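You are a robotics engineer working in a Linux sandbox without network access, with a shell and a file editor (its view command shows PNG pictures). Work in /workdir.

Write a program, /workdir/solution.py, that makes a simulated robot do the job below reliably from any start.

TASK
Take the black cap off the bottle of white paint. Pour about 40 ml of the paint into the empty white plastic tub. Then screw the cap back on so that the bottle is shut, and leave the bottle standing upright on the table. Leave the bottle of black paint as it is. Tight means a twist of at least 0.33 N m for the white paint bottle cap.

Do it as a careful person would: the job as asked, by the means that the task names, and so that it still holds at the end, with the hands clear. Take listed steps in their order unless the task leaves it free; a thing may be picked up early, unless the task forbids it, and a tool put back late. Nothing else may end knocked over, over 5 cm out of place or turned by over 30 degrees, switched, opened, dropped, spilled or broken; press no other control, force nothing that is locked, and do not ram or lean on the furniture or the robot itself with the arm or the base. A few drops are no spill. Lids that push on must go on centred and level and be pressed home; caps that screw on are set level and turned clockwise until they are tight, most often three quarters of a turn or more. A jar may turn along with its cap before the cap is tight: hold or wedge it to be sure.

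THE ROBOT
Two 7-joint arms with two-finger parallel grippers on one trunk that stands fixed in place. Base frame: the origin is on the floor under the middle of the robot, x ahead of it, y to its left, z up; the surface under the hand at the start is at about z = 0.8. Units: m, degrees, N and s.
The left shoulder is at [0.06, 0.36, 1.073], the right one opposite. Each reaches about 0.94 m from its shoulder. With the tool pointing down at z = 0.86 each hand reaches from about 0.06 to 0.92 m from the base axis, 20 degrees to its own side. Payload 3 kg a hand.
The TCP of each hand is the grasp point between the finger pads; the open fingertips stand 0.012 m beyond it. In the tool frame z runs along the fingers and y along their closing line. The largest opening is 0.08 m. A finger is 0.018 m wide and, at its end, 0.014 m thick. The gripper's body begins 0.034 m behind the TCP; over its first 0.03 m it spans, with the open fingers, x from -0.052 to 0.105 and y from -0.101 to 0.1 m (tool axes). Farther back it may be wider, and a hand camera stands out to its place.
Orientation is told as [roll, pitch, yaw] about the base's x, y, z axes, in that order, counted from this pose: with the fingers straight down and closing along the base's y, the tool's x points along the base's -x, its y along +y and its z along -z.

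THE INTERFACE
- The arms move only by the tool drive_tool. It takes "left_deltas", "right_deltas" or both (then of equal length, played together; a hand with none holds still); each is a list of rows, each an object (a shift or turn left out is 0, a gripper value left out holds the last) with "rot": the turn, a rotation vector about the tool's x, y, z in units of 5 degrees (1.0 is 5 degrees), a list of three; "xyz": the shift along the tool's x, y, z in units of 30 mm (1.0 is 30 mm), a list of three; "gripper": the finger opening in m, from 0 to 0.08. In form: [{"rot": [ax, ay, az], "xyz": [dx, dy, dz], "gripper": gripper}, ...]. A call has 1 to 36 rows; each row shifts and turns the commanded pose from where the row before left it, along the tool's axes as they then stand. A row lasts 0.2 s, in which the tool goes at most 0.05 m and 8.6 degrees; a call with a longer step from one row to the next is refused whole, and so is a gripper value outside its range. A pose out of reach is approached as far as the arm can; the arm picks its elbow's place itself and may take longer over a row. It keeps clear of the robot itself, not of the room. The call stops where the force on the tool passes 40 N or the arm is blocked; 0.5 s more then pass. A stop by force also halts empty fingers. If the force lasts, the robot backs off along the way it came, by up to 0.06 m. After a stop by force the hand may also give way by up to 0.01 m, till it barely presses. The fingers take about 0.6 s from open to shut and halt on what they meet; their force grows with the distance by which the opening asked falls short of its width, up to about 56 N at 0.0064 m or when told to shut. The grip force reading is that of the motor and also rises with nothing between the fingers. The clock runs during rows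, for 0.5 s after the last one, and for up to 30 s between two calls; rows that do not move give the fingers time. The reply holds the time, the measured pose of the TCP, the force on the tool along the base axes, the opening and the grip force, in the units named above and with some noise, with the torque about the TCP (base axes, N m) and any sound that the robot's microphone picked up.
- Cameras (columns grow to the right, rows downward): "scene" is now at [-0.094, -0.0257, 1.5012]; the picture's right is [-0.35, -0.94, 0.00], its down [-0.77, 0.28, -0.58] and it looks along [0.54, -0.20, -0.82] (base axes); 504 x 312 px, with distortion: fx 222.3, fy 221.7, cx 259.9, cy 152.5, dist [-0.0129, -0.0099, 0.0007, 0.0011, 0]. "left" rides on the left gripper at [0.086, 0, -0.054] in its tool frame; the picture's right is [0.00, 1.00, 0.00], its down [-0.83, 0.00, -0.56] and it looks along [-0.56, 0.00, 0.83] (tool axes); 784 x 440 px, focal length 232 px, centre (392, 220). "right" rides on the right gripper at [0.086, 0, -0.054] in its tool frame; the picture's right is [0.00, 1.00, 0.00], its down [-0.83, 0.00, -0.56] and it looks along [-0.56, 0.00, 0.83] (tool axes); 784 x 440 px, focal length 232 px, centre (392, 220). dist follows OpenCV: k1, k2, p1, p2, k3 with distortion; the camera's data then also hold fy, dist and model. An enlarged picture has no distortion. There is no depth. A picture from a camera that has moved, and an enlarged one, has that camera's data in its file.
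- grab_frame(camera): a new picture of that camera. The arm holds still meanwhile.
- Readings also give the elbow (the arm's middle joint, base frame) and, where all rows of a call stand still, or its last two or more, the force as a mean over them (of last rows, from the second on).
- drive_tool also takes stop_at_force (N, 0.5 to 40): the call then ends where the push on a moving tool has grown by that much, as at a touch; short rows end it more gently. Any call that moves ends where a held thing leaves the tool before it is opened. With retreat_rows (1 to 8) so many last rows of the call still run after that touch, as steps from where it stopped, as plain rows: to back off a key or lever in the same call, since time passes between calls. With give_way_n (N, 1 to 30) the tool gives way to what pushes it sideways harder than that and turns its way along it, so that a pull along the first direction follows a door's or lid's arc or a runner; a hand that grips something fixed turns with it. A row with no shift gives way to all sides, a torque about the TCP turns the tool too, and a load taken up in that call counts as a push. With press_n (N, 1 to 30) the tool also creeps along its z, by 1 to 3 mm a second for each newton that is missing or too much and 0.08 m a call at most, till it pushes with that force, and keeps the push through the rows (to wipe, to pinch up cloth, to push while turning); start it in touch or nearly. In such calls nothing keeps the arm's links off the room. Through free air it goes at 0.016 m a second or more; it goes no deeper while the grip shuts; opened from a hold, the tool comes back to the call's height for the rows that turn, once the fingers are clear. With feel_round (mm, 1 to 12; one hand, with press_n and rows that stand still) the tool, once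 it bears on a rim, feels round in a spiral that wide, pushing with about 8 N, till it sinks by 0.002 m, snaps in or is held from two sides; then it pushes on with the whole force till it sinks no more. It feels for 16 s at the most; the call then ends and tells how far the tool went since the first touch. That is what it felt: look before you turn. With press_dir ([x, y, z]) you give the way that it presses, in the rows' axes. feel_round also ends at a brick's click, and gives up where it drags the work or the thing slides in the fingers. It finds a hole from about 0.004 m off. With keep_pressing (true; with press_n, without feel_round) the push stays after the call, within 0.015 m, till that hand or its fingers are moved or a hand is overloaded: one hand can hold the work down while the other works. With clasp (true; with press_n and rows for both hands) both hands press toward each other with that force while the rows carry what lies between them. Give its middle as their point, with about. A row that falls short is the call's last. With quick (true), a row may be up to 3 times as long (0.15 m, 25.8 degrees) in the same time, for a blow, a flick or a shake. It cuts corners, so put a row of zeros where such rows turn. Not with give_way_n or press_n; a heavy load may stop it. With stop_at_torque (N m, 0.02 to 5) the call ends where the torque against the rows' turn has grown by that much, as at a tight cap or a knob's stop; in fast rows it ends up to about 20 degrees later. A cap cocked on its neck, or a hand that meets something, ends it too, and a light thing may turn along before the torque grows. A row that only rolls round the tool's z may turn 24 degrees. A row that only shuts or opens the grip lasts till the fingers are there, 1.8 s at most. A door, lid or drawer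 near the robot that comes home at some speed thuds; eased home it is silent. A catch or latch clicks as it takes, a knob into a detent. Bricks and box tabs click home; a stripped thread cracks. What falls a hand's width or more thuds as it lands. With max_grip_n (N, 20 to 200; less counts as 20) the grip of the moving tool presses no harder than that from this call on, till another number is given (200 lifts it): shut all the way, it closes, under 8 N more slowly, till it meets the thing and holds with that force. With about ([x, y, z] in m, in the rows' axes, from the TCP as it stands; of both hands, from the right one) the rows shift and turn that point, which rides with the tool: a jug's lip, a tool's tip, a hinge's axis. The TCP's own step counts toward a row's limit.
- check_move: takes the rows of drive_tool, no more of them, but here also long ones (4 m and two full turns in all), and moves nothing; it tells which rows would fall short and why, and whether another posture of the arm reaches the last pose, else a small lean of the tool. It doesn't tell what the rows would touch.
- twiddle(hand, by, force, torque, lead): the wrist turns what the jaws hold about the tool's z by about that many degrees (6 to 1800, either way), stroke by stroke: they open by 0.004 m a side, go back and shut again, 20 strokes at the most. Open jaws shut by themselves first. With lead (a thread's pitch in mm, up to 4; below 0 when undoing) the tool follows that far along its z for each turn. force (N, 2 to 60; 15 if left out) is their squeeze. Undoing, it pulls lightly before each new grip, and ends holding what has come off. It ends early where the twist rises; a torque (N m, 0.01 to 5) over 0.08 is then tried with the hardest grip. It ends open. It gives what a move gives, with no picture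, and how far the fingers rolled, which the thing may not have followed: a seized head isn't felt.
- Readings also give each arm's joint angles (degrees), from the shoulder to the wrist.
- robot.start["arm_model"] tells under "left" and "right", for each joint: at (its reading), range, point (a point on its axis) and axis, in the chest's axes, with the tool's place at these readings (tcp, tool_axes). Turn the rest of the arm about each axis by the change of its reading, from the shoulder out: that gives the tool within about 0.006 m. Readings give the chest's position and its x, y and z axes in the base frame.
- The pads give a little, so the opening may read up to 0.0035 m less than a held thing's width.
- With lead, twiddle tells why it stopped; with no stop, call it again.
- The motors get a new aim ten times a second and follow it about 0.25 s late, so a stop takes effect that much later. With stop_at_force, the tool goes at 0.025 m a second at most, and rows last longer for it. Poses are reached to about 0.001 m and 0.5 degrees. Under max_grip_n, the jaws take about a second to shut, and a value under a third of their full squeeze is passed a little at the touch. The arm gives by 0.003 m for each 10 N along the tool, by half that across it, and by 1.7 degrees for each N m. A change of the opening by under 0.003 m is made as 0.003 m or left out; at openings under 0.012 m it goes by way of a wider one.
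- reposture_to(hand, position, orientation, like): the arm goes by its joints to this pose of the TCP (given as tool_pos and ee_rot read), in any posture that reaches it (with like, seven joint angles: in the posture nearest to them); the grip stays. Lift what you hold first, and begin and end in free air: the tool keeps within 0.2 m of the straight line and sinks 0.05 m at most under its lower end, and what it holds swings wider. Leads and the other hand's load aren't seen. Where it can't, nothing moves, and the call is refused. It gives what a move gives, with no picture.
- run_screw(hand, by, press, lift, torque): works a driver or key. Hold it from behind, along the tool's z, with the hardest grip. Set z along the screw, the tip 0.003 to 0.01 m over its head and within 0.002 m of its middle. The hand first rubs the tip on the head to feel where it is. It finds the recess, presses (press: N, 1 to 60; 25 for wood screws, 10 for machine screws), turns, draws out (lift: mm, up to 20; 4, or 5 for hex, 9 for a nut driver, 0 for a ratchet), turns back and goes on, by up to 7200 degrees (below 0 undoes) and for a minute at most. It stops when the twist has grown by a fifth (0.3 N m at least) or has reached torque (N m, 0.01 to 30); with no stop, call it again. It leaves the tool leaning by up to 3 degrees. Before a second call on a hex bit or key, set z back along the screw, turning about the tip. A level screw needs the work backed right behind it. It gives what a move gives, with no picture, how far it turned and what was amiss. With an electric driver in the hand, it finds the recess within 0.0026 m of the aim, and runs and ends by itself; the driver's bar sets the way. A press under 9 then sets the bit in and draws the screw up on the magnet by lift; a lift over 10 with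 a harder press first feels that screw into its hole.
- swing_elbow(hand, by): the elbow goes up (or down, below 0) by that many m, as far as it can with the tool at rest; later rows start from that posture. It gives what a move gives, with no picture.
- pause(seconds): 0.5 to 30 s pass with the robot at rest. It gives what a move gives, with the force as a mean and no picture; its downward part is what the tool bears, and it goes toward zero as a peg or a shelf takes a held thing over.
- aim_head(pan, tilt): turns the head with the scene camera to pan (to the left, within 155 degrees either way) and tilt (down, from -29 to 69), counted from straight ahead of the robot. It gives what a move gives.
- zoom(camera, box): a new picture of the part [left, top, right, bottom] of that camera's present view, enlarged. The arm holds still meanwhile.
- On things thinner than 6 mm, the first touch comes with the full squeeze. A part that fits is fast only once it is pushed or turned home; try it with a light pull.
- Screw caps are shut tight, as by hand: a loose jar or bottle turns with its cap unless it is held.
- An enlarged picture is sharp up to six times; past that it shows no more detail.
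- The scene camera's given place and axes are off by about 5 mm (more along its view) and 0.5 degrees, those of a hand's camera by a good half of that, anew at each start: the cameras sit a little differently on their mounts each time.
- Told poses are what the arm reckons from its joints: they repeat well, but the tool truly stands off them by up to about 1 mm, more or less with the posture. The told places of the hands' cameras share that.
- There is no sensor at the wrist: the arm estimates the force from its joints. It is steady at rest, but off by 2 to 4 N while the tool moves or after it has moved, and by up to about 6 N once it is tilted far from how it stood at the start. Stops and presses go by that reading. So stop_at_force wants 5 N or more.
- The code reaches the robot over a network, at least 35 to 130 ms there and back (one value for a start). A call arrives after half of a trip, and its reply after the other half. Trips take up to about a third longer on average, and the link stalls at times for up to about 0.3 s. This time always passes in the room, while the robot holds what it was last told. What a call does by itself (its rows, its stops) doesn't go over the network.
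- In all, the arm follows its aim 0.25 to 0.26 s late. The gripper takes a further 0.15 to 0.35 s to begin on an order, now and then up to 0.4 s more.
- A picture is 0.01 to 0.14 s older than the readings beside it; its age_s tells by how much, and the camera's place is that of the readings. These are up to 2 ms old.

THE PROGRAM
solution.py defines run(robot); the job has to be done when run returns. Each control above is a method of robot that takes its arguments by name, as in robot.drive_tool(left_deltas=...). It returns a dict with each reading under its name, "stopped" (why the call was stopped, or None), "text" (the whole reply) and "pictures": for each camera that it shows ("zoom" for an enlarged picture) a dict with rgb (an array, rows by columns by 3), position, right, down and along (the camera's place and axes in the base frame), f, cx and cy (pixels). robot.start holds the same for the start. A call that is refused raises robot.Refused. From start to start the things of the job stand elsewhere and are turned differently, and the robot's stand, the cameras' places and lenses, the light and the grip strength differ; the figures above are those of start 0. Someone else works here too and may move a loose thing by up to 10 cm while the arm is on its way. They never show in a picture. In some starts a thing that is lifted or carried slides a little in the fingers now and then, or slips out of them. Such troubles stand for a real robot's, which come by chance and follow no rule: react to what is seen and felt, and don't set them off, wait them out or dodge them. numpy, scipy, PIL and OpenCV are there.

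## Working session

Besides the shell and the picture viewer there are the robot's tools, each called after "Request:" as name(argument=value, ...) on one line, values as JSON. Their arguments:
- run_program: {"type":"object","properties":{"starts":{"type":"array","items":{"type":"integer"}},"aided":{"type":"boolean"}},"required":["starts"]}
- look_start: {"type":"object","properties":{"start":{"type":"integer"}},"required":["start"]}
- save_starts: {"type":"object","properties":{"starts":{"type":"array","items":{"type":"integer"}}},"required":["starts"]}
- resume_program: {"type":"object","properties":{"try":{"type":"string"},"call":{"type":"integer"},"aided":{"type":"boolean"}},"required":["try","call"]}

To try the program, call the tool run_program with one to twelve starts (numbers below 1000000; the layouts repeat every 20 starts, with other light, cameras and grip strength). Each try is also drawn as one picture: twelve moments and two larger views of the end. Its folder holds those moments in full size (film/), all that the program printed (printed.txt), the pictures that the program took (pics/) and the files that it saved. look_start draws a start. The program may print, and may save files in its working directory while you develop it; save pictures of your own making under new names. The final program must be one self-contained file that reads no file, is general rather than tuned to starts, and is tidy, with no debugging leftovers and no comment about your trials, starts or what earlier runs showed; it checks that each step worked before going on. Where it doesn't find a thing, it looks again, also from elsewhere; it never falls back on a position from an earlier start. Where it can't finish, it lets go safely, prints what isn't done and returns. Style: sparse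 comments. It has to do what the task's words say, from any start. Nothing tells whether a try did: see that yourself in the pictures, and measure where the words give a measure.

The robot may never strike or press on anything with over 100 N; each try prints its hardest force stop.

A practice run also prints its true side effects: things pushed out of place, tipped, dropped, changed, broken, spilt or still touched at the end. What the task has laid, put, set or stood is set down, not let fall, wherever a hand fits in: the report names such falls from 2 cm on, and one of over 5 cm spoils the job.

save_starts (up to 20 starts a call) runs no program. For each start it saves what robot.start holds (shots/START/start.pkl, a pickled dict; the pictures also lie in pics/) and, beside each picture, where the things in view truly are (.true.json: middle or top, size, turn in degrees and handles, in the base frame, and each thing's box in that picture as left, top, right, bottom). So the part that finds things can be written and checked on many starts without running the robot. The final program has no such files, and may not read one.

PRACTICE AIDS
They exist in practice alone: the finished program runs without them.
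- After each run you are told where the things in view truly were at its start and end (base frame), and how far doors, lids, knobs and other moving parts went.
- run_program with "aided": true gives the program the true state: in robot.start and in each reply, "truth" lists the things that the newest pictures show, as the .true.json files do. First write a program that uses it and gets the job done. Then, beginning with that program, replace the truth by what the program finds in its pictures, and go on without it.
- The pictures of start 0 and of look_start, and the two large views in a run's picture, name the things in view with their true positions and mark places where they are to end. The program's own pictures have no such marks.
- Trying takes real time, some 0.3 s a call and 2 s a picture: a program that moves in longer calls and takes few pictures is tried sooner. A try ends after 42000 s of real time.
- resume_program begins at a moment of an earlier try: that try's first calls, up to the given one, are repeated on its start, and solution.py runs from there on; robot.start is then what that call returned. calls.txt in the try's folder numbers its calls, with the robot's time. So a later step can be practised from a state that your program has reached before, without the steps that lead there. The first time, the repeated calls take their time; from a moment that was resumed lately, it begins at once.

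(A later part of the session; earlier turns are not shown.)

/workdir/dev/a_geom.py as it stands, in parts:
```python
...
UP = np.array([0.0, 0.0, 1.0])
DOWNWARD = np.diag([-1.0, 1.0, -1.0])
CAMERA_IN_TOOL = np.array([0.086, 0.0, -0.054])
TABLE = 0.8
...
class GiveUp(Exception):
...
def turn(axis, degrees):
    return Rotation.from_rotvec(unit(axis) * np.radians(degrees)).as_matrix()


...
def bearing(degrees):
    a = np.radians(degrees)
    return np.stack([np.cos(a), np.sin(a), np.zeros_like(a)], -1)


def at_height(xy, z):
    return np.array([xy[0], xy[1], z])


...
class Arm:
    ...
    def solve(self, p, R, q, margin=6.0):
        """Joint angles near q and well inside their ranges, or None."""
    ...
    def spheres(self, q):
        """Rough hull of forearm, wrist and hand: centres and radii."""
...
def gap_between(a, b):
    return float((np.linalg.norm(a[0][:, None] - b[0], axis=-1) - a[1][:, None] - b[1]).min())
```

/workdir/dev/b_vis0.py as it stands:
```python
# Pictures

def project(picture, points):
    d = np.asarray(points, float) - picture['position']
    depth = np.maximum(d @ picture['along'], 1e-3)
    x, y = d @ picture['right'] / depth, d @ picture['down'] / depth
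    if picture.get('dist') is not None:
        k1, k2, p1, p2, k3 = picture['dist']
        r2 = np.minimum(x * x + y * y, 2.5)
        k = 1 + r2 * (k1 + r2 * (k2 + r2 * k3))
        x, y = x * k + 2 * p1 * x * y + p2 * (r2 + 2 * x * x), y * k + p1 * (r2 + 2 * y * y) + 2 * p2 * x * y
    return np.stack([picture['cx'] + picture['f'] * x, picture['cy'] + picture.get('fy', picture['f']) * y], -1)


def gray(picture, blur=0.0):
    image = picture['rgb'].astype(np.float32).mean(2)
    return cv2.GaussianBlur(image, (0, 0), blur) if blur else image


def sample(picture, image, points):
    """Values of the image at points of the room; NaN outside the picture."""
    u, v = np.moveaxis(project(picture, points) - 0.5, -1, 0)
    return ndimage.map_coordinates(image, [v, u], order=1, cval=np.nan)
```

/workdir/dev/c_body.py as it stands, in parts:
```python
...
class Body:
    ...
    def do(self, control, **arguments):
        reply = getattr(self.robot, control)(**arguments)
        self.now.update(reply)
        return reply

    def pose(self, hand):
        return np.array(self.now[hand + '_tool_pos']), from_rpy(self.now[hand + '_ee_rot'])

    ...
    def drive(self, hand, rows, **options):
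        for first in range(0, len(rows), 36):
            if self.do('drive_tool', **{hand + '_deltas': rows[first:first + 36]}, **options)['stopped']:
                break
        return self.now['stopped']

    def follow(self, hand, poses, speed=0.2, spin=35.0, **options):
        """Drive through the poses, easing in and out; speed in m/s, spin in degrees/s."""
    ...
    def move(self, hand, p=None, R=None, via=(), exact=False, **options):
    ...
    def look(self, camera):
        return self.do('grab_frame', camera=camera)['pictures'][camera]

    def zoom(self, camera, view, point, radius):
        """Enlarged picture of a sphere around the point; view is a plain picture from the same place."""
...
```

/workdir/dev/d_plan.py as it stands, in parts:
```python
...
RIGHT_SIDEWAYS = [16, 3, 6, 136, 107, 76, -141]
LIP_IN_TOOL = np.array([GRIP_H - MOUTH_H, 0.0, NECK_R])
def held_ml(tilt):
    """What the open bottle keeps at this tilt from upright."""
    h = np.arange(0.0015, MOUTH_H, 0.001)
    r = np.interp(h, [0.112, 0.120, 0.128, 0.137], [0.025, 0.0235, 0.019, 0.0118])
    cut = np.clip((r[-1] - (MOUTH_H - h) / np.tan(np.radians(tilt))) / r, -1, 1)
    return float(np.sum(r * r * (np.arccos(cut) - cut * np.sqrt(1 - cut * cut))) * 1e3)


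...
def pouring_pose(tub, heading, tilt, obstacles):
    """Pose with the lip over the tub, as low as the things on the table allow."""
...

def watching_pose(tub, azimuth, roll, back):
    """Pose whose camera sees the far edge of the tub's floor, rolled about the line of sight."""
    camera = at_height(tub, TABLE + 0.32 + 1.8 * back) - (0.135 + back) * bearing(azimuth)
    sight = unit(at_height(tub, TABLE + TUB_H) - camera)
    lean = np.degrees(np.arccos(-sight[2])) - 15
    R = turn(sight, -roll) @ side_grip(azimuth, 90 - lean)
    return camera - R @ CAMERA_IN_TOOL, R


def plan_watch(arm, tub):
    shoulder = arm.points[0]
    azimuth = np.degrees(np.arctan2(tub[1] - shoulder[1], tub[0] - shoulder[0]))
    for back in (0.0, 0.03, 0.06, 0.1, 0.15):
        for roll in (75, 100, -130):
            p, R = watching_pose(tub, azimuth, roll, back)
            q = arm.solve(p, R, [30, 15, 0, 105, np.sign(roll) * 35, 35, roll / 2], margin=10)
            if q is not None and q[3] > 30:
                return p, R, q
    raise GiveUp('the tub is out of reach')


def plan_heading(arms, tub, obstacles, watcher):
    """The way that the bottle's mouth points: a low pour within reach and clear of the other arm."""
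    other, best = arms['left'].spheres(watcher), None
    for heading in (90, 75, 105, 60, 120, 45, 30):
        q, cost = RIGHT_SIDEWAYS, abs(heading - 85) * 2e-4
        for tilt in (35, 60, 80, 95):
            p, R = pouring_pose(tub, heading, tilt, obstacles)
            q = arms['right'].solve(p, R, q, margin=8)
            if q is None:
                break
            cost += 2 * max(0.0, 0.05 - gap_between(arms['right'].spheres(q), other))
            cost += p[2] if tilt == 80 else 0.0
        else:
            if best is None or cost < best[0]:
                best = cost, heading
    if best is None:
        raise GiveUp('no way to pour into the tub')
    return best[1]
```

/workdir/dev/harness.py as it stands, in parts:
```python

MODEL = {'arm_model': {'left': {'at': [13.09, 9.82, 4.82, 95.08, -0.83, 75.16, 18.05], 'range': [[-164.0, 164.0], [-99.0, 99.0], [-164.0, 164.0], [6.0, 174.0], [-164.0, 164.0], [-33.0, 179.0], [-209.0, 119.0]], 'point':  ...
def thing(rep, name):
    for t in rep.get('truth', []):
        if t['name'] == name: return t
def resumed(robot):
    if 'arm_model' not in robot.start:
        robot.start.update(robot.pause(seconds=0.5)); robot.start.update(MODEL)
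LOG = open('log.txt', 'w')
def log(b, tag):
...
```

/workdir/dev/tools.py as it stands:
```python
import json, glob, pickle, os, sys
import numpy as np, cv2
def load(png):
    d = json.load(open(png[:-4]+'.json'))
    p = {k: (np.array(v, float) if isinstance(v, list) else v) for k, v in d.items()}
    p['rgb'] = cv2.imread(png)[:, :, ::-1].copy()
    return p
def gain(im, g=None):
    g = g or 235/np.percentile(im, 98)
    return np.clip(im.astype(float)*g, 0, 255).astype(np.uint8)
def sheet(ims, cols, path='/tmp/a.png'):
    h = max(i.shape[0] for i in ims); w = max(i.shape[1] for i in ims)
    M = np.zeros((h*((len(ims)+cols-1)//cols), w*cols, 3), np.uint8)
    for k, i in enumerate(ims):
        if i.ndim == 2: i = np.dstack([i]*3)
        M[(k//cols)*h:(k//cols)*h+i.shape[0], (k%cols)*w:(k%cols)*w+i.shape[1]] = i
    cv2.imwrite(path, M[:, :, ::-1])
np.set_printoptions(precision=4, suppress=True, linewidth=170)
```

```bash
cd /workdir; cat > /tmp/w2.py <<'EOF'
import sys, time; sys.path.insert(0,'dev')
from tools import *
for f in ('a_geom','b_vis0','c_body','d_plan'): exec(open(f'dev/{f}.py').read())
def watch3(tub, az, roll, out, H, reach):
    camera = at_height(tub, TABLE + H) - out * bearing(az)
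    R = turn(bearing(az-90), reach) @ turn(UP, az+roll) @ turn([0,1,0], 15) @ DOWNWARD
    return camera - R @ CAMERA_IN_TOOL, R
st = pickle.load(open(f'shots/1/start.pkl','rb'))
arms = {h: Arm(st,h) for h in ('left','right')}
for T in ([0.765,-0.326],[0.731,-0.328],[0.668,-0.184],[0.54,-0.32],[0.496,-0.09],[0.8,-0.4]):
    T=np.array(T+[0.85]); sh = arms['left'].points[0]; az = np.degrees(np.arctan2(T[1]-sh[1], T[0]-sh[0]))
    q = RIGHT_SIDEWAYS; S=[]
    for tilt in (35,60,80,95):
        p,R = pouring_pose(T,90,tilt,[]); q = arms['right'].solve(p,R,q,margin=8)
        if tilt>=60: S.append(arms['right'].spheres(q))
    S=(np.vstack([a[0] for a in S]), np.hstack([a[1] for a in S]))
    res=[]
    for roll in (90,100,110,120):
      for reach in (15,30,45,55):
        for H in (0.4,0.45,0.5):
          for out in (0.085,0.1,0.12,0.14,0.17,0.2):
            p,R = watch3(T,az,roll,out,H,reach)
            q = arms['left'].solve(p,R,[30,15,0,105,35,35,roll-20],margin=8)
            if q is not None and q[3]>28:
                hid = 0.042-0.054+(out-0.054)*0.105/(H-0.105)
                res.append((round(max(hid,0)*1000), -round(gap_between(arms['left'].spheres(q), S),3), roll,reach,H,out, np.round(q).astype(int).tolist())); break
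    res.sort(); print(T)
    for r in res[:6]: print('  ',r)
    print('  *',[r for r in res if r[2:5]==(110,45,0.45)], [r for r in res if r[2:5]==(100,30,0.45)])
EOF
python3 /tmp/w2.py
```

```text
[ 0.765 -0.326  0.85 ]
   (2, -0.07, 120, 45, 0.45, 0.1, [39, 60, -3, 31, 30, 41, 95])
   (2, -0.07, 120, 55, 0.45, 0.1, [39, 61, 1, 33, 35, 29, 86])
   (4, -0.05, 120, 45, 0.4, 0.1, [42, 56, -5, 44, 39, 33, 87])
   (4, -0.05, 120, 55, 0.4, 0.1, [40, 59, 1, 42, 44, 23, 76])
   (6, -0.1, 120, 45, 0.5, 0.12, [41, 50, -7, 42, 34, 41, 93])
   (6, -0.099, 120, 55, 0.5, 0.12, [41, 50, -3, 44, 41, 29, 84])
  * [(8, -0.075, 110, 45, 0.45, 0.12, [39, 54, -3, 39, 32, 42, 83])] [(23, -0.096, 100, 30, 0.45, 0.17, [39, 44, -6, 49, 27, 59, 80])]
[ 0.731 -0.328  0.85 ]
   (0, -0.094, 120, 45, 0.5, 0.1, [43, 48, -7, 44, 35, 40, 93])
   (0, -0.093, 120, 55, 0.5, 0.1, [42, 49, -3, 46, 41, 29, 83])
   (0, -0.065, 120, 45, 0.45, 0.085, [43, 53, -6, 43, 36, 37, 91])
   (0, -0.065, 120, 55, 0.45, 0.085, [42, 55, -1, 43, 42, 26, 81])
   (0, -0.044, 110, 45, 0.4, 0.085, [40, 59, -1, 37, 32, 39, 81])
   (0, -0.044, 110, 55, 0.4, 0.085, [40, 59, 3, 40, 39, 28, 71])
  * [(2, -0.07, 110, 45, 0.45, 0.1, [41, 52, -3, 42, 33, 41, 82])] [(14, -0.083, 100, 30, 0.45, 0.14, [40, 47, -4, 43, 25, 62, 81])]
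[ 0.668 -0.184  0.85 ]
   (0, -0.11, 110, 15, 0.5, 0.085, [41, 22, -11, 73, 23, 70, 93])
   (0, -0.11, 120, 15, 0.5, 0.085, [43, 18, -12, 80, 23, 64, 102])
   (0, -0.108, 100, 15, 0.5, 0.085, [38, 28, -9, 63, 23, 76, 84])
   (0, -0.103, 120, 30, 0.5, 0.085, [42, 15, -9, 90, 30, 43, 93])
   (0, -0.101, 90, 15, 0.5, 0.085, [36, 35, -7, 49, 22, 84, 77])
   (0, -0.101, 110, 30, 0.5, 0.085, [40, 18, -8, 84, 29, 48, 84])
  * [(0, -0.081, 110, 45, 0.45, 0.085, [36, 19, 0, 94, 47, 25, 63])] [(0, -0.081, 100, 30, 0.45, 0.085, [38, 21, -6, 84, 29, 48, 73])]
[ 0.54 -0.32  0.85]
   (0, -0.103, 100, 15, 0.5, 0.085, [47, 33, -3, 55, 20, 78, 86])
   (0, -0.103, 110, 15, 0.5, 0.085, [50, 26, -5, 66, 21, 71, 94])
   (0, -0.103, 120, 15, 0.5, 0.085, [52, 21, -7, 75, 21, 65, 104])
   (0, -0.103, 120, 30, 0.5, 0.085, [51, 18, -4, 86, 27, 43, 95])
   (0, -0.101, 90, 15, 0.5, 0.085, [44, 46, 1, 31, 16, 91, 81])
   (0, -0.101, 110, 30, 0.5, 0.085, [49, 21, -3, 80, 26, 49, 86])
  * [(0, -0.082, 110, 45, 0.45, 0.085, [46, 22, 4, 90, 43, 25, 66])] [(0, -0.084, 100, 30, 0.45, 0.085, [47, 25, -1, 79, 26, 49, 75])]
[ 0.496 -0.09   0.85 ]
   (0, -0.112, 110, 15, 0.5, 0.085, [25, -14, 8, 117, 23, 62, 87])
   (0, -0.112, 120, 15, 0.5, 0.085, [21, -17, 12, 121, 25, 59, 95])
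   (0, -0.108, 100, 15, 0.5, 0.085, [28, -10, 5, 112, 21, 65, 78])
   (0, -0.103, 120, 30, 0.5, 0.085, [21, -19, 14, 128, 38, 41, 83])
   (0, -0.101, 90, 15, 0.5, 0.085, [31, -7, 3, 107, 20, 69, 70])
   (0, -0.101, 110, 30, 0.5, 0.085, [24, -16, 10, 125, 34, 44, 76])
  * [(0, -0.083, 110, 45, 0.45, 0.085, [29, -14, 10, 132, 61, 24, 49])] [(0, -0.087, 100, 30, 0.45, 0.085, [27, -12, 8, 126, 34, 42, 64])]
[ 0.8  -0.4   0.85]
   (27, -0.126, 120, 45, 0.5, 0.2, [43, 48, -7, 44, 35, 40, 93])
   (27, -0.126, 120, 55, 0.5, 0.2, [43, 49, -3, 46, 42, 29, 83])
   (29, -0.077, 120, 45, 0.4, 0.17, [42, 61, -3, 36, 34, 36, 91])
   (29, -0.077, 120, 55, 0.4, 0.17, [41, 64, 3, 33, 37, 26, 82])
   (32, -0.107, 110, 45, 0.45, 0.2, [41, 52, -3, 42, 33, 41, 82])
   (32, -0.106, 110, 55, 0.45, 0.2, [40, 52, 1, 46, 40, 29, 71])
  * [(32, -0.107, 110, 45, 0.45, 0.2, [41, 52, -3, 42, 33, 41, 82])] []
```

```bash
cd /workdir; python3 - <<'EOF'
s=open('dev/d_plan.py').read()
a=s.index('def watching_pose'); b=s.index('def plan_heading')
s=s[:a]+'''def plan_watch(arm, tub):
    """Pose and joints that put the left camera as nearly over the tub as it reaches."""
    shoulder = arm.points[0]
    azimuth = np.degrees(np.arctan2(tub[1] - shoulder[1], tub[0] - shoulder[0]))
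    for back in (0.085, 0.1, 0.12, 0.14, 0.17, 0.2, 0.24):
        for lean in (20, 45):
            R = turn(bearing(azimuth - 90), lean) @ turn(UP, azimuth + 112) @ turn([0, 1, 0], 15) @ DOWNWARD
            p = at_height(tub, TABLE + 0.47) - back * bearing(azimuth) - R @ CAMERA_IN_TOOL
            q = arm.solve(p, R, [30, 15, 0, 105, 35, 35, 90], margin=8)
            if q is not None and q[3] > 32:
                return p, R, q
    raise GiveUp('the tub is out of reach')


'''+s[b:]
open('dev/d_plan.py','w').write(s)
EOF
cat > dev/e10.py <<'EOF'
def run(robot):
    resumed(robot); b = Body(robot)
    b.look('right'); b.look('left'); b.look('scene')
    T = np.array(thing(b.now, 'used mixing tub')['centre']); K = np.array(thing(b.now, 'black paint bottle')['centre'])
    pw, Rw, qw = plan_watch(b.arms['left'], T); hd = plan_heading(b.arms, T, [K], qw)
    b.move('right', *pouring_pose(T, hd, 35, [K])); b.move('left', pw, Rw)
    def tilt(): return np.degrees(np.arccos(-b.pose('right')[1][2, 0]))
    n = [0]
    def shot(tag, v, r=0.075, h=0.05):
        z = b.zoom('left', v, at_height(T, TABLE+h), r); n[0] += 1
        import pickle; pickle.dump(dict(z, tag=tag, tilt=tilt(), t=b.now['time_s'], T=T, lip=b.pose('right')[0]+b.pose('right')[1]@LIP_IN_TOOL), open('z%03d.pkl' % n[0], 'wb'))
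        return z
    def views(tag):
        for back, H in ((0.2, 0.33), (0.12, 0.33)):
            az = np.degrees(np.arctan2(T[1]-0.36, T[0]-0.06))
            R = turn(bearing(az - 90), 30) @ turn(UP, az + 100) @ turn([0, 1, 0], 15) @ DOWNWARD
            b.move('left', at_height(T, TABLE+H) - back*bearing(az) - R@CAMERA_IN_TOOL, R)
            shot('%s_%s' % (tag, back), b.look('left'), 0.068, 0.09)
        b.move('left', pw, Rw); v = b.look('left'); shot(tag+'_top', v); return v
    b.follow('right', [pouring_pose(T, hd, t, [K]) for t in (45, 55, 62)], speed=0.06, spin=10)
    v = views('empty')
    pts = at_height(T, 0.803) + np.array([r*bearing(a) for r in np.arange(0.003, 0.03, 0.002) for a in range(0, 360, 10)])
    z = shot('ref', v); ref = sample(z, gray(z, 2), pts); t = 62; onset = None
    def step(d, wait):
        b.drive('right', [{'rot': [0, d/5/2, 0]}]*2, about=LIP_IN_TOOL.tolist())
        b.do('pause', seconds=wait)
    for t in (66, 69, 71): b.follow('right', [pouring_pose(T, hd, t, [K])], speed=0.06, spin=10)
    while tilt() < 92:
        before = tilt(); step(0.6, 1.0); z = shot('step', v)
        LOG.write('%.2f -> %.2f\n' % (before, tilt())); LOG.flush()
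        if tilt() < before-0.3: return
        if np.mean(sample(z, gray(z, 2), pts) > 1.5*ref+4) > 0.02: onset = tilt(); break
    for k in range(9):
        b.do('pause', seconds=3); shot('wait', v)
        if k in (2, 4): b.do('pause', seconds=10); shot('long', v)
        step(0.55, 1.0); shot('step', v)
    for k in range(5):
        b.do('pause', seconds=12); v = views('lev%d' % k)
        if tilt() > 93: break
        step(2.5, 1.0)
EOF
cat dev/a_geom.py dev/b_vis0.py dev/c_body.py dev/d_plan.py dev/harness.py dev/e10.py > solution.py; grep -n "" runs/011_start3/calls.txt | sed -n '50,60p'; grep -E "^(35|away)" runs/011_start3/log.txt | cut -c1-30
```

```text
50:50 56.5 s zoom
51:51 56.7 s grab_frame
52:52 56.8 s zoom
53:53 59.0 s drive_tool
54:54 61.6 s drive_tool
55:55 63.8 s drive_tool
56:56 66.6 s drive_tool
57:57 66.7 s grab_frame
58:58 66.8 s zoom
59:59 69.7 s drive_tool
60:60 71.7 s drive_tool
away 59.0 w 0.0293 0.0485 g 68
35 63.8 w 0.0293 0.0485 g 68.4
```

Request:
resume_program(try="runs/011_start3", call=55, aided=true)

```text
start 3: the program ran to its end; ended at 304 s after 168 calls; force stops 0; side effects: white bottle tipped; white bottle is still touched; white bottle/cap is still touched; picture: runs/013_start3/film.png
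truly, at the start (base frame, m): white paint bottle middle [0.57, 0.134, 0.878], turned 5.0 degrees; used mixing tub middle [0.541, -0.166, 0.854], turned -50.0 degrees; black paint bottle middle [0.467, -0.414, 0.878], turned -164.0 degrees; white paint bottle cap middle [0.57, 0.134, 0.951], turned 5.0 degrees; black paint bottle cap middle [0.467, -0.414, 0.951], turned -164.0 degrees; empty paper cup middle [0.74, 0.4, 0.839], turned -90.0 degrees; foam brush middle [0.775, 0.124, 0.809], turned -130.0 degrees
truly, at the end (base frame, m): white paint bottle middle [0.541, -0.255, 1.008], turned -1.0 degrees; used mixing tub middle [0.541, -0.166, 0.854], turned -50.0 degrees; black paint bottle middle [0.467, -0.414, 0.878], turned -164.0 degrees; white paint bottle cap middle [0.532, -0.062, 1.189], turned -62.0 degrees; black paint bottle cap middle [0.467, -0.414, 0.951], turned -164.0 degrees; upturned paper cup middle [0.89, -0.487, 0.839], turned 89.0 degrees
```

```bash
cd /workdir; cat runs/013_start3/log.txt | tr '\n' ';'; python3 - <<'EOF'
import sys; sys.path.insert(0,'dev')
from tools import *
for f in ('a_geom','b_vis0','c_body','d_plan'): exec(open(f'dev/{f}.py').read())
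Z=[pickle.load(open(f,'rb')) for f in sorted(glob.glob('runs/013_start3/z*.pkl'))]
for i,z in enumerate(Z): print(i,z['tag'],round(z['tilt'],2),round(held_ml(z['tilt']),1),z['t'],np.round(z['lip'],3), round(z['f']), end=' | ')
k=[i for i,z in enumerate(Z) if z['tag']=='wait'][0]
ims=[]
for z in Z[k-2:k+22]:
    c=project(z, at_height(z['T'],0.83)).astype(int); x=np.clip(c[0]-190,0,404); y=np.clip(c[1]-190,0,60)
    im=gain(z['rgb'][y:y+380,x:x+380],1.6).copy(); cv2.putText(im,'%s %.1f'%(z['tag'],z['tilt']),(5,20),0,0.6,(255,255,0),2); ims.append(cv2.resize(im,(300,300),interpolation=cv2.INTER_AREA))
sheet(ims,6)
EOF
```

```text
71.00 -> 71.50;71.50 -> 72.00;72.00 -> 72.50;72.50 -> 73.40;73.40 -> 73.90;73.90 -> 74.40;74.40 -> 75.40;75.40 -> 75.90;75.90 -> 76.40;76.40 -> 76.90;76.90 -> 77.40;77.40 -> 78.30;78.30 -> 78.80;78.80 -> 79.30;0 empty_0.2 62.1 236.9 73.4 [ 0.541 -0.177  1.01 ] 864 | 1 empty_0.12 62.1 236.9 75.2 [ 0.541 -0.178  1.01 ] 778 | 2 empty_top 62.1 236.9 77.3 [ 0.541 -0.177  1.01 ] 1145 | 3 ref 62.1 236.9 77.3 [ 0.541 -0.177  1.01 ] 1145 | 4 step 71.5 211.2 84.5 [ 0.541 -0.178  0.989] 1145 | 5 step 72.0 209.1 87.5 [ 0.54  -0.178  0.989] 1145 | 6 step 72.5 206.8 90.2 [ 0.541 -0.177  0.989] 1145 | 7 step 73.4 202.4 93.0 [ 0.541 -0.178  0.988] 1145 | 8 step 73.9 199.7 95.7 [ 0.541 -0.178  0.989] 1145 | 9 step 74.4 196.8 98.5 [ 0.541 -0.177  0.989] 1145 | 10 step 75.4 190.5 101.2 [ 0.54  -0.178  0.989] 1145 | 11 step 75.9 187.0 103.9 [ 0.541 -0.177  0.989] 1145 | 12 step 76.4 183.2 106.7 [ 0.541 -0.177  0.989] 1145 | 13 step 76.9 179.2 109.4 [ 0.54  -0.178  0.989] 1145 | 14 step 77.4 174.9 112.2 [ 0.54  -0.178  0.988] 1145 | 15 step 78.3 166.8 114.9 [ 0.541 -0.177  0.989] 1145 | 16 step 78.8 162.2 117.6 [ 0.541 -0.177  0.988] 1145 | 17 step 79.3 157.4 120.4 [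 0.541 -0.178  0.989] 1145 | 18 wait 79.3 157.4 124.1 [ 0.541 -0.178  0.989] 1145 | 19 step 79.8 152.6 126.8 [ 0.54  -0.178  0.989] 1145 | 20 wait 79.8 152.6 130.6 [ 0.54  -0.178  0.989] 1145 | 21 step 80.3 147.7 133.3 [ 0.541 -0.178  0.989] 1145 | 22 wait 80.3 147.7 137.0 [ 0.541 -0.178  0.989] 1145 | 23 long 80.3 147.7 147.7 [ 0.541 -0.178  0.989] 1145 | 24 step 81.1 139.7 150.6 [ 0.541 -0.178  0.989] 1145 | 25 wait 81.1 139.7 154.3 [ 0.541 -0.178  0.989] 1145 | 26 step 81.6 134.6 157.0 [ 0.541 -0.178  0.989] 1145 | 27 wait 81.6 134.6 160.7 [ 0.541 -0.178  0.989] 1145 | 28 long 81.6 134.6 171.4 [ 0.541 -0.178  0.989] 1145 | 29 step 82.1 129.6 174.2 [ 0.541 -0.178  0.989] 1145 | 30 wait 82.1 129.6 177.9 [ 0.541 -0.178  0.989] 1145 | 31 step 82.7 123.5 180.6 [ 0.541 -0.178  0.989] 1145 | 32 wait 82.7 123.5 184.3 [ 0.541 -0.178  0.989] 1145 | 33 step 83.2 118.3 187.1 [ 0.541 -0.178  0.989] 1145 | 34 wait 83.2 118.3 190.8 [ 0.541 -0.178  0.989] 1145 | 35 step 83.7 113.2 193.5 [ 0.541 -0.178  0.989] 1145 | 36 wait 83.7 113.2 197.4 [ 0.541 -0.178  0.989] 1145 | 37 step 84.2 108.1 200.1 [ 0.541 -0.178  0.989] 1145 | 38 lev0_0.2 84.2 108.1 214.6 [ 0.54  -0.178  0.989] 864 | 39 lev0_0.12 84.2 108.1 216.5 [ 0.54  -0.178  0.989] 772 | 40 lev0_top 84.2 108.1 218.5 [ 0.541 -0.178  0.989] 1158 | 41 lev1_0.2 87.1 78.9 235.8 [ 0.541 -0.178  0.989] 864 | 42 lev1_0.12 87.1 78.9 237.6 [ 0.541 -0.178  0.989] 772 | 43 lev1_top 87.1 78.9 239.7 [ 0.541 -0.178  0.989] 1158 | 44 lev2_0.2 89.5 56.0 256.9 [ 0.541 -0.178  0.989] 871 | 45 lev2_0.12 89.5 56.0 258.8 [ 0.541 -0.178  0.989] 772 | 46 lev2_top 89.5 56.0 260.8 [ 0.541 -0.178  0.989] 1145 | 47 lev3_0.2 91.9 35.2 278.3 [ 0.541 -0.178  0.989] 871 | 48 lev3_0.12 91.9 35.2 280.2 [ 0.541 -0.178  0.989] 778 | 49 lev3_top 91.9 35.2 282.2 [ 0.541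 -0.178  0.989] 1158 | 50 lev4_0.2 94.6 16.4 299.7 [ 0.541 -0.178  0.989] 864 | 51 lev4_0.12 94.6 16.4 301.5 [ 0.541 -0.178  0.989] 772 | 52 lev4_top 94.6 16.4 303.6 [ 0.541 -0.178  0.989] 1145 | 
```

View /tmp/a.png

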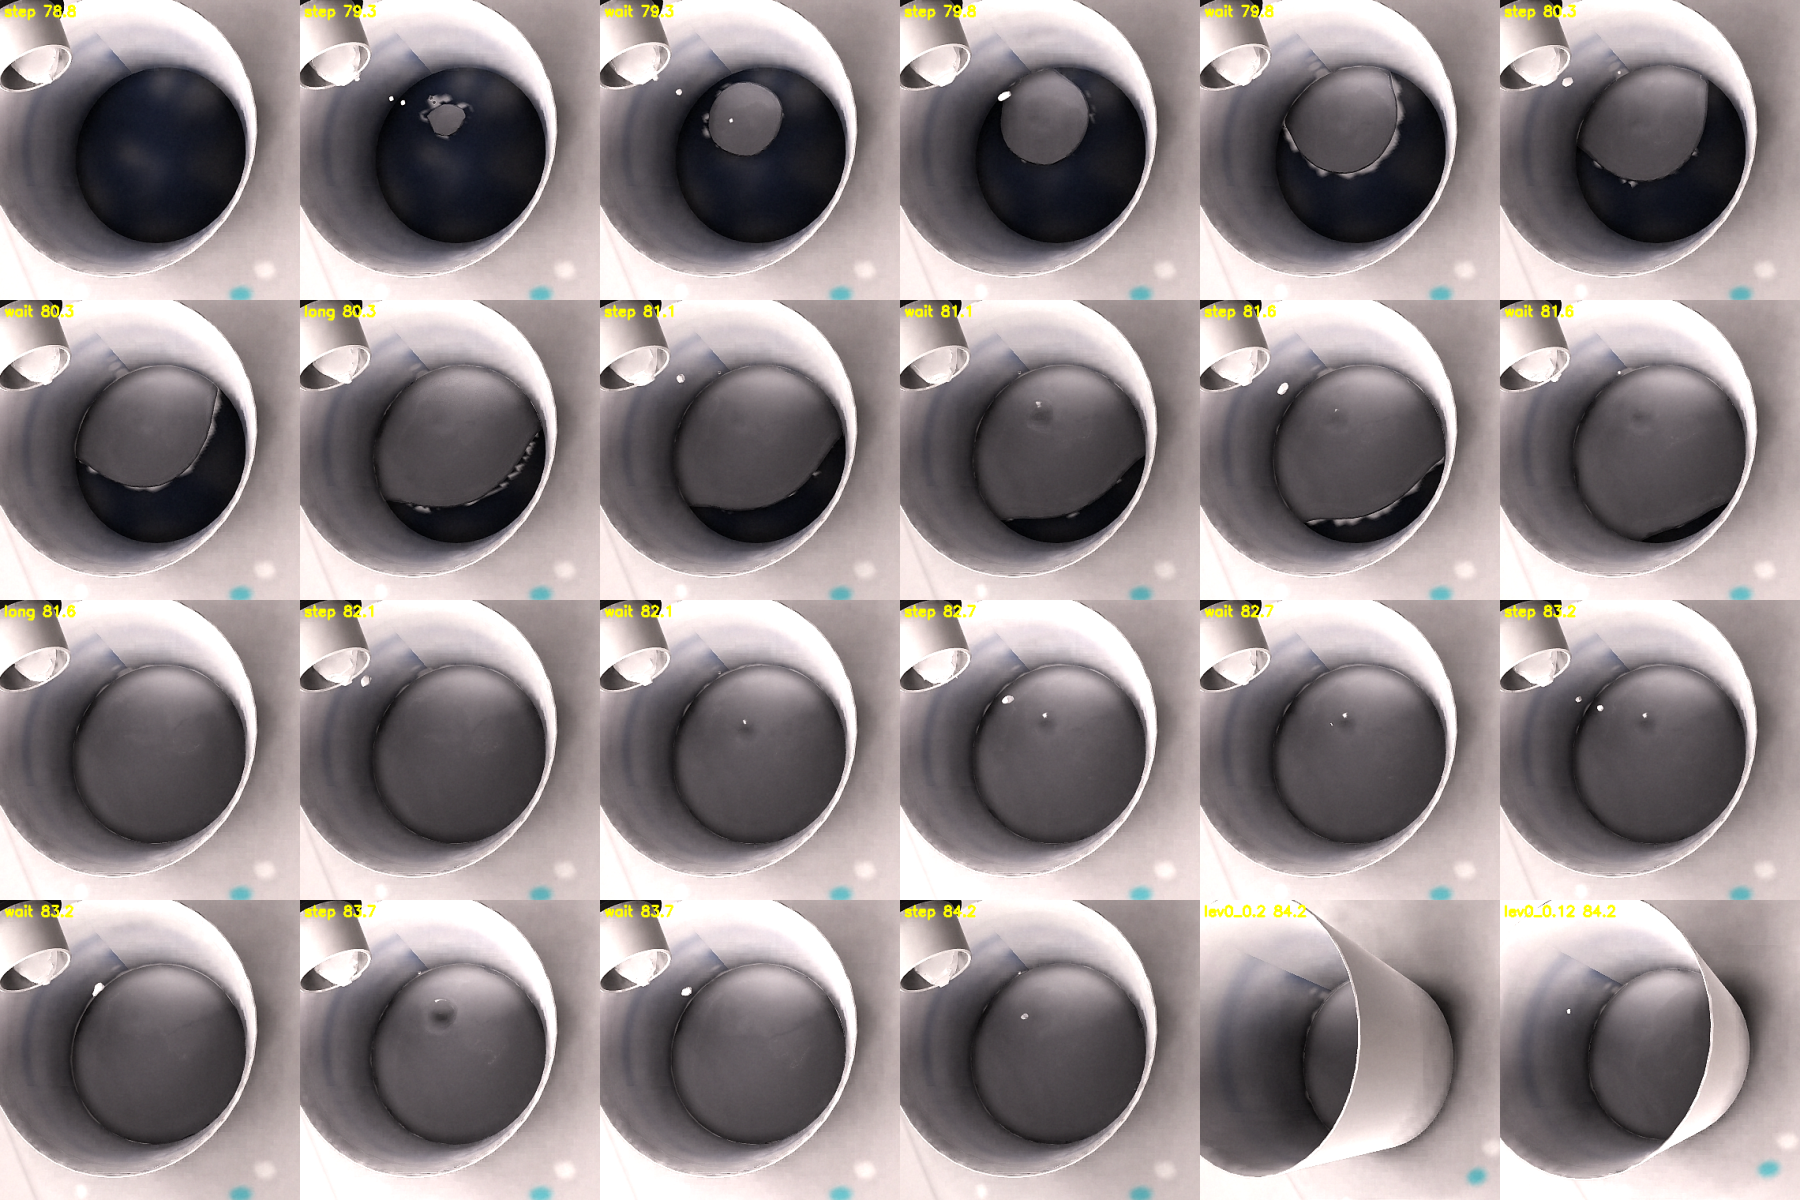

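```bash
cd /workdir; cat > /tmp/l.py <<'EOF'
import sys; sys.path.insert(0,'dev')
from tools import *
for f in ('a_geom','b_vis0','c_body','d_plan'): exec(open(f'dev/{f}.py').read())
Z=[pickle.load(open(f,'rb')) for f in sorted(glob.glob('runs/013_start3/z*.pkl'))]
def fit_circle(z, c, h, r, image, angles=np.arange(0,360,3), span=0.008, sign=1):
    for it in range(3):
        rr = r+np.arange(-span,span,0.0001)
        P = at_height(c,h)+rr[None,:,None]*bearing(angles)[:,None]
        s = np.nan_to_num(sample(z,image,P),nan=0)*sign
        pts = P[np.arange(len(angles)), s.argmax(1)][:,:2]
        f = optimize.least_squares(lambda x: np.linalg.norm(pts-x[:2],axis=1)-x[2],[c[0],c[1],r],loss='cauchy',f_scale=0.0005)
        c, r = f.x[:2], f.x[2]; span=0.003
    return c, r, np.median(abs(f.fun)), pts
rows=[]
for z in Z:
    if not (z['tag'].startswith('lev') or z['tag'].startswith('empty')): continue
    g=np.log(gray(z,0.8)+5); gx,gy=np.gradient(g); mag=cv2.GaussianBlur(np.hypot(gx,gy),(0,0),2.0)
    c,r,e,_=fit_circle(z,z['T'],0.908,0.054,mag)
    az=np.degrees(np.arctan2(*(c-z['position'][:2])[::-1]))
    hs=np.arange(-0.006,0.045,0.0002); an=az+np.arange(-70,70,0.5)
    P=at_height(c,0.8)+hs[:,None,None]*UP+(0.0415+(0.0535-0.0415)*(hs-0.002)/0.106)[:,None,None]*bearing(an)[None]
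    U=np.nan_to_num(sample(z,gray(z,0.5),P))[::-1]
    im=gain(np.dstack([U]*3),2.6).copy(); cv2.putText(im,'%s %.0f'%(z['tag'],held_ml(z['tilt'])),(5,15),0,0.5,(255,255,0),1)
    for k in range(0,45,10): y=int((0.045-k/1000)/0.0002); cv2.line(im,(0,y),(10,y),(255,0,0),1)
    rows.append(im); print(z['tag'],c,round(r,4),round(e,5))
order=[rows[i*3+j] for j in range(3) for i in range(6)]
sheet(order,6)
EOF
python3 /tmp/l.py
```

```text
empty_0.2 [ 0.5405 -0.1639] 0.0531 0.0002
empty_0.12 [ 0.5421 -0.1653] 0.0531 0.0002
empty_top [ 0.5418 -0.1651] 0.0537 0.00011
lev0_0.2 [ 0.5408 -0.1639] 0.0532 0.00015
lev0_0.12 [ 0.5419 -0.1649] 0.0531 0.0002
lev0_top [ 0.5422 -0.1652] 0.0537 0.0001
lev1_0.2 [ 0.5407 -0.1638] 0.0532 0.0001
lev1_0.12 [ 0.5418 -0.1653] 0.0531 0.00011
lev1_top [ 0.5422 -0.1652] 0.0537 0.0001
lev2_0.2 [ 0.5406 -0.1638] 0.0532 0.00015
lev2_0.12 [ 0.5419 -0.1654] 0.0532 0.00011
lev2_top [ 0.5419 -0.1654] 0.0537 0.00011
lev3_0.2 [ 0.5411 -0.1644] 0.0533 0.00011
lev3_0.12 [ 0.542  -0.1653] 0.0531 0.00019
lev3_top [ 0.5421 -0.1654] 0.0538 0.00011
lev4_0.2 [ 0.5409 -0.1639] 0.0532 0.0001
lev4_0.12 [ 0.5416 -0.1651] 0.0531 0.00015
lev4_top [ 0.5419 -0.1652] 0.0538 0.0001
```

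View /tmp/a.png

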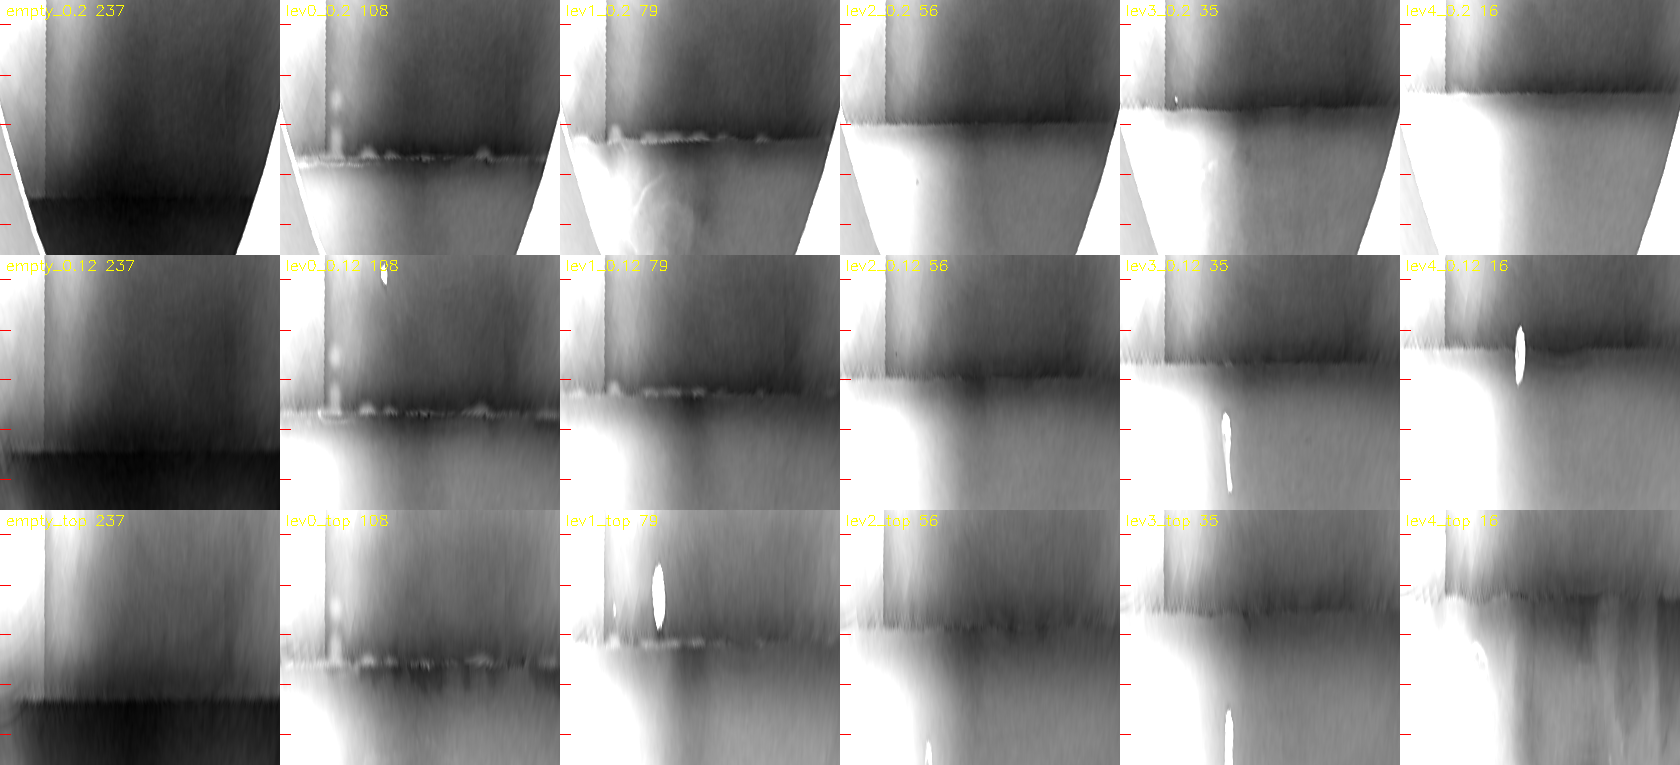

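```bash
cd /workdir; awk '{print}' runs/013_start3/calls.txt | grep -E " (10[6-9]|11[0-9])\.[0-9] s"; cat > dev/e11.py <<'EOF'
def run(robot):
    resumed(robot); b = Body(robot)
    T = np.array([0.541, -0.166, 0.854])
    pw, Rw = b.pose('left')
    def tilt(): return np.degrees(np.arccos(-b.pose('right')[1][2, 0]))
    n = [0]
    def shot(tag, v, r=0.075, h=0.05):
        z = b.zoom('left', v, at_height(T, TABLE+h), r); n[0] += 1
        import pickle; pickle.dump(dict(z, tag=tag, tilt=tilt(), t=b.now['time_s'], T=T), open('z%03d.pkl' % n[0], 'wb'))
        return z
    def step(d):
        b.drive('right', [{'rot': [0, d/5/2, 0]}]*2, about=LIP_IN_TOOL.tolist())
    def wait(s):
        r = b.do('pause', seconds=s); LOG.write('%.1f %.1f %s %s\n' % (r['time_s'], tilt(), s, r['right_mean force'])); LOG.flush()
    v = b.look('left'); wait(20); shot('ref', v)
    for k in range(9):
        step(0.5); wait(1); shot('s1', v); wait(2); wait(5); shot('s8', v); wait(10); wait(25); shot('s45', v)
    az = np.degrees(np.arctan2(T[1]-0.36, T[0]-0.06))
    R = turn(bearing(az - 90), 30) @ turn(UP, az + 100) @ turn([0, 1, 0], 15) @ DOWNWARD
    b.move('left', at_height(T, TABLE+0.33) - 0.2*bearing(az) - R@CAMERA_IN_TOOL, R); v = b.look('left')
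    shot('o', v, 0.068, 0.09)
    for k in range(9):
        step(0.8 if k < 5 else 1.5); wait(1); wait(2); wait(5); shot('o8', v, 0.068, 0.09); wait(10); wait(25); shot('o45', v, 0.068, 0.09)
EOF
cat > dev/e12.py <<'EOF'
def run(robot):
    resumed(robot); b = Body(robot)
    T = np.array([0.541, -0.166, 0.854])
    def tilt(): return np.degrees(np.arccos(-b.pose('right')[1][2, 0]))
    n = [0]
    def shot(tag, v, r=0.075, h=0.05):
        z = b.zoom('left', v, at_height(T, TABLE+h), r); n[0] += 1
        import pickle; pickle.dump(dict(z, tag=tag, tilt=tilt(), t=b.now['time_s'], T=T), open('z%03d.pkl' % n[0], 'wb'))
        return z
    def step(d):
        b.drive('right', [{'rot': [0, d/5/2, 0]}]*2, about=LIP_IN_TOOL.tolist())
    def wait(s): b.do('pause', seconds=s)
    v = b.look('left'); shot('ref', v)
    step(2.5); wait(2); shot('on', v); step(-5); shot('back', v)
    for s in (1, 2, 4, 8, 25): wait(s); shot('still', v)
    step(5.8); wait(2); shot('on', v); step(-5); shot('back', v)
    for s in (1, 2, 4, 8, 25): wait(s); shot('still', v)
EOF
cat dev/a_geom.py dev/b_vis0.py dev/c_body.py dev/d_plan.py dev/harness.py dev/e11.py > solution.py
```

```text
100 106.7 s pause
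101 106.8 s zoom
102 107.8 s drive_tool
103 109.4 s pause
104 109.5 s zoom
105 110.5 s drive_tool
106 112.2 s pause
107 112.3 s zoom
108 113.3 s drive_tool
109 114.9 s pause
110 115.0 s zoom
111 116.0 s drive_tool
112 117.6 s pause
113 117.7 s zoom
114 118.8 s drive_tool
```

Request:
resume_program(try="runs/013_start3", call=107, aided=true)

```text
start 3: the program ran to its end; ended at 988 s after 159 calls; force stops 0; side effects: white bottle tipped; white bottle is still touched; white bottle/cap is still touched; picture: runs/014_start3/film.png
truly, at the start (base frame, m): white paint bottle middle [0.57, 0.134, 0.878], turned 5.0 degrees; used mixing tub middle [0.541, -0.166, 0.854], turned -50.0 degrees; black paint bottle middle [0.467, -0.414, 0.878], turned -164.0 degrees; white paint bottle cap middle [0.57, 0.134, 0.951], turned 5.0 degrees; black paint bottle cap middle [0.467, -0.414, 0.951], turned -164.0 degrees; empty paper cup middle [0.74, 0.4, 0.839], turned -90.0 degrees; foam brush middle [0.775, 0.124, 0.809], turned -130.0 degrees
truly, at the end (base frame, m): white paint bottle middle [0.541, -0.255, 1.004], turned -1.0 degrees; used mixing tub middle [0.541, -0.166, 0.854], turned -50.0 degrees; black paint bottle middle [0.467, -0.414, 0.878], turned -164.0 degrees; white paint bottle cap middle [0.475, 0.006, 1.056], turned -80.0 degrees; black paint bottle cap middle [0.467, -0.414, 0.951], turned -164.0 degrees; foam brush middle [0.775, 0.124, 0.809], turned -130.0 degrees; upturned paper cup middle [0.89, -0.487, 0.839], turned 89.0 degrees
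```

```bash
cd /workdir; cat dev/a_geom.py dev/b_vis0.py dev/c_body.py dev/d_plan.py dev/harness.py dev/e12.py > solution.py
```

```text
(no output)
```

Request:
resume_program(try="runs/013_start3", call=107, aided=true)

```text
start 3: the program ran to its end; ended at 210 s after 32 calls; force stops 0; side effects: white bottle tipped; white bottle is still touched; white bottle/cap is still touched; picture: runs/015_start3/film.png
truly, at the start (base frame, m): white paint bottle middle [0.57, 0.134, 0.878], turned 5.0 degrees; used mixing tub middle [0.541, -0.166, 0.854], turned -50.0 degrees; black paint bottle middle [0.467, -0.414, 0.878], turned -164.0 degrees; white paint bottle cap middle [0.57, 0.134, 0.951], turned 5.0 degrees; black paint bottle cap middle [0.467, -0.414, 0.951], turned -164.0 degrees; empty paper cup middle [0.74, 0.4, 0.839], turned -90.0 degrees; foam brush middle [0.775, 0.124, 0.809], turned -130.0 degrees
truly, at the end (base frame, m): white paint bottle middle [0.541, -0.257, 0.983], turned 4.0 degrees; used mixing tub middle [0.541, -0.166, 0.854], turned -50.0 degrees; black paint bottle middle [0.467, -0.414, 0.878], turned -164.0 degrees; white paint bottle cap middle [0.532, -0.062, 1.189], turned -61.0 degrees; black paint bottle cap middle [0.467, -0.414, 0.951], turned -164.0 degrees; upturned paper cup middle [0.89, -0.487, 0.839], turned 89.0 degrees
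```

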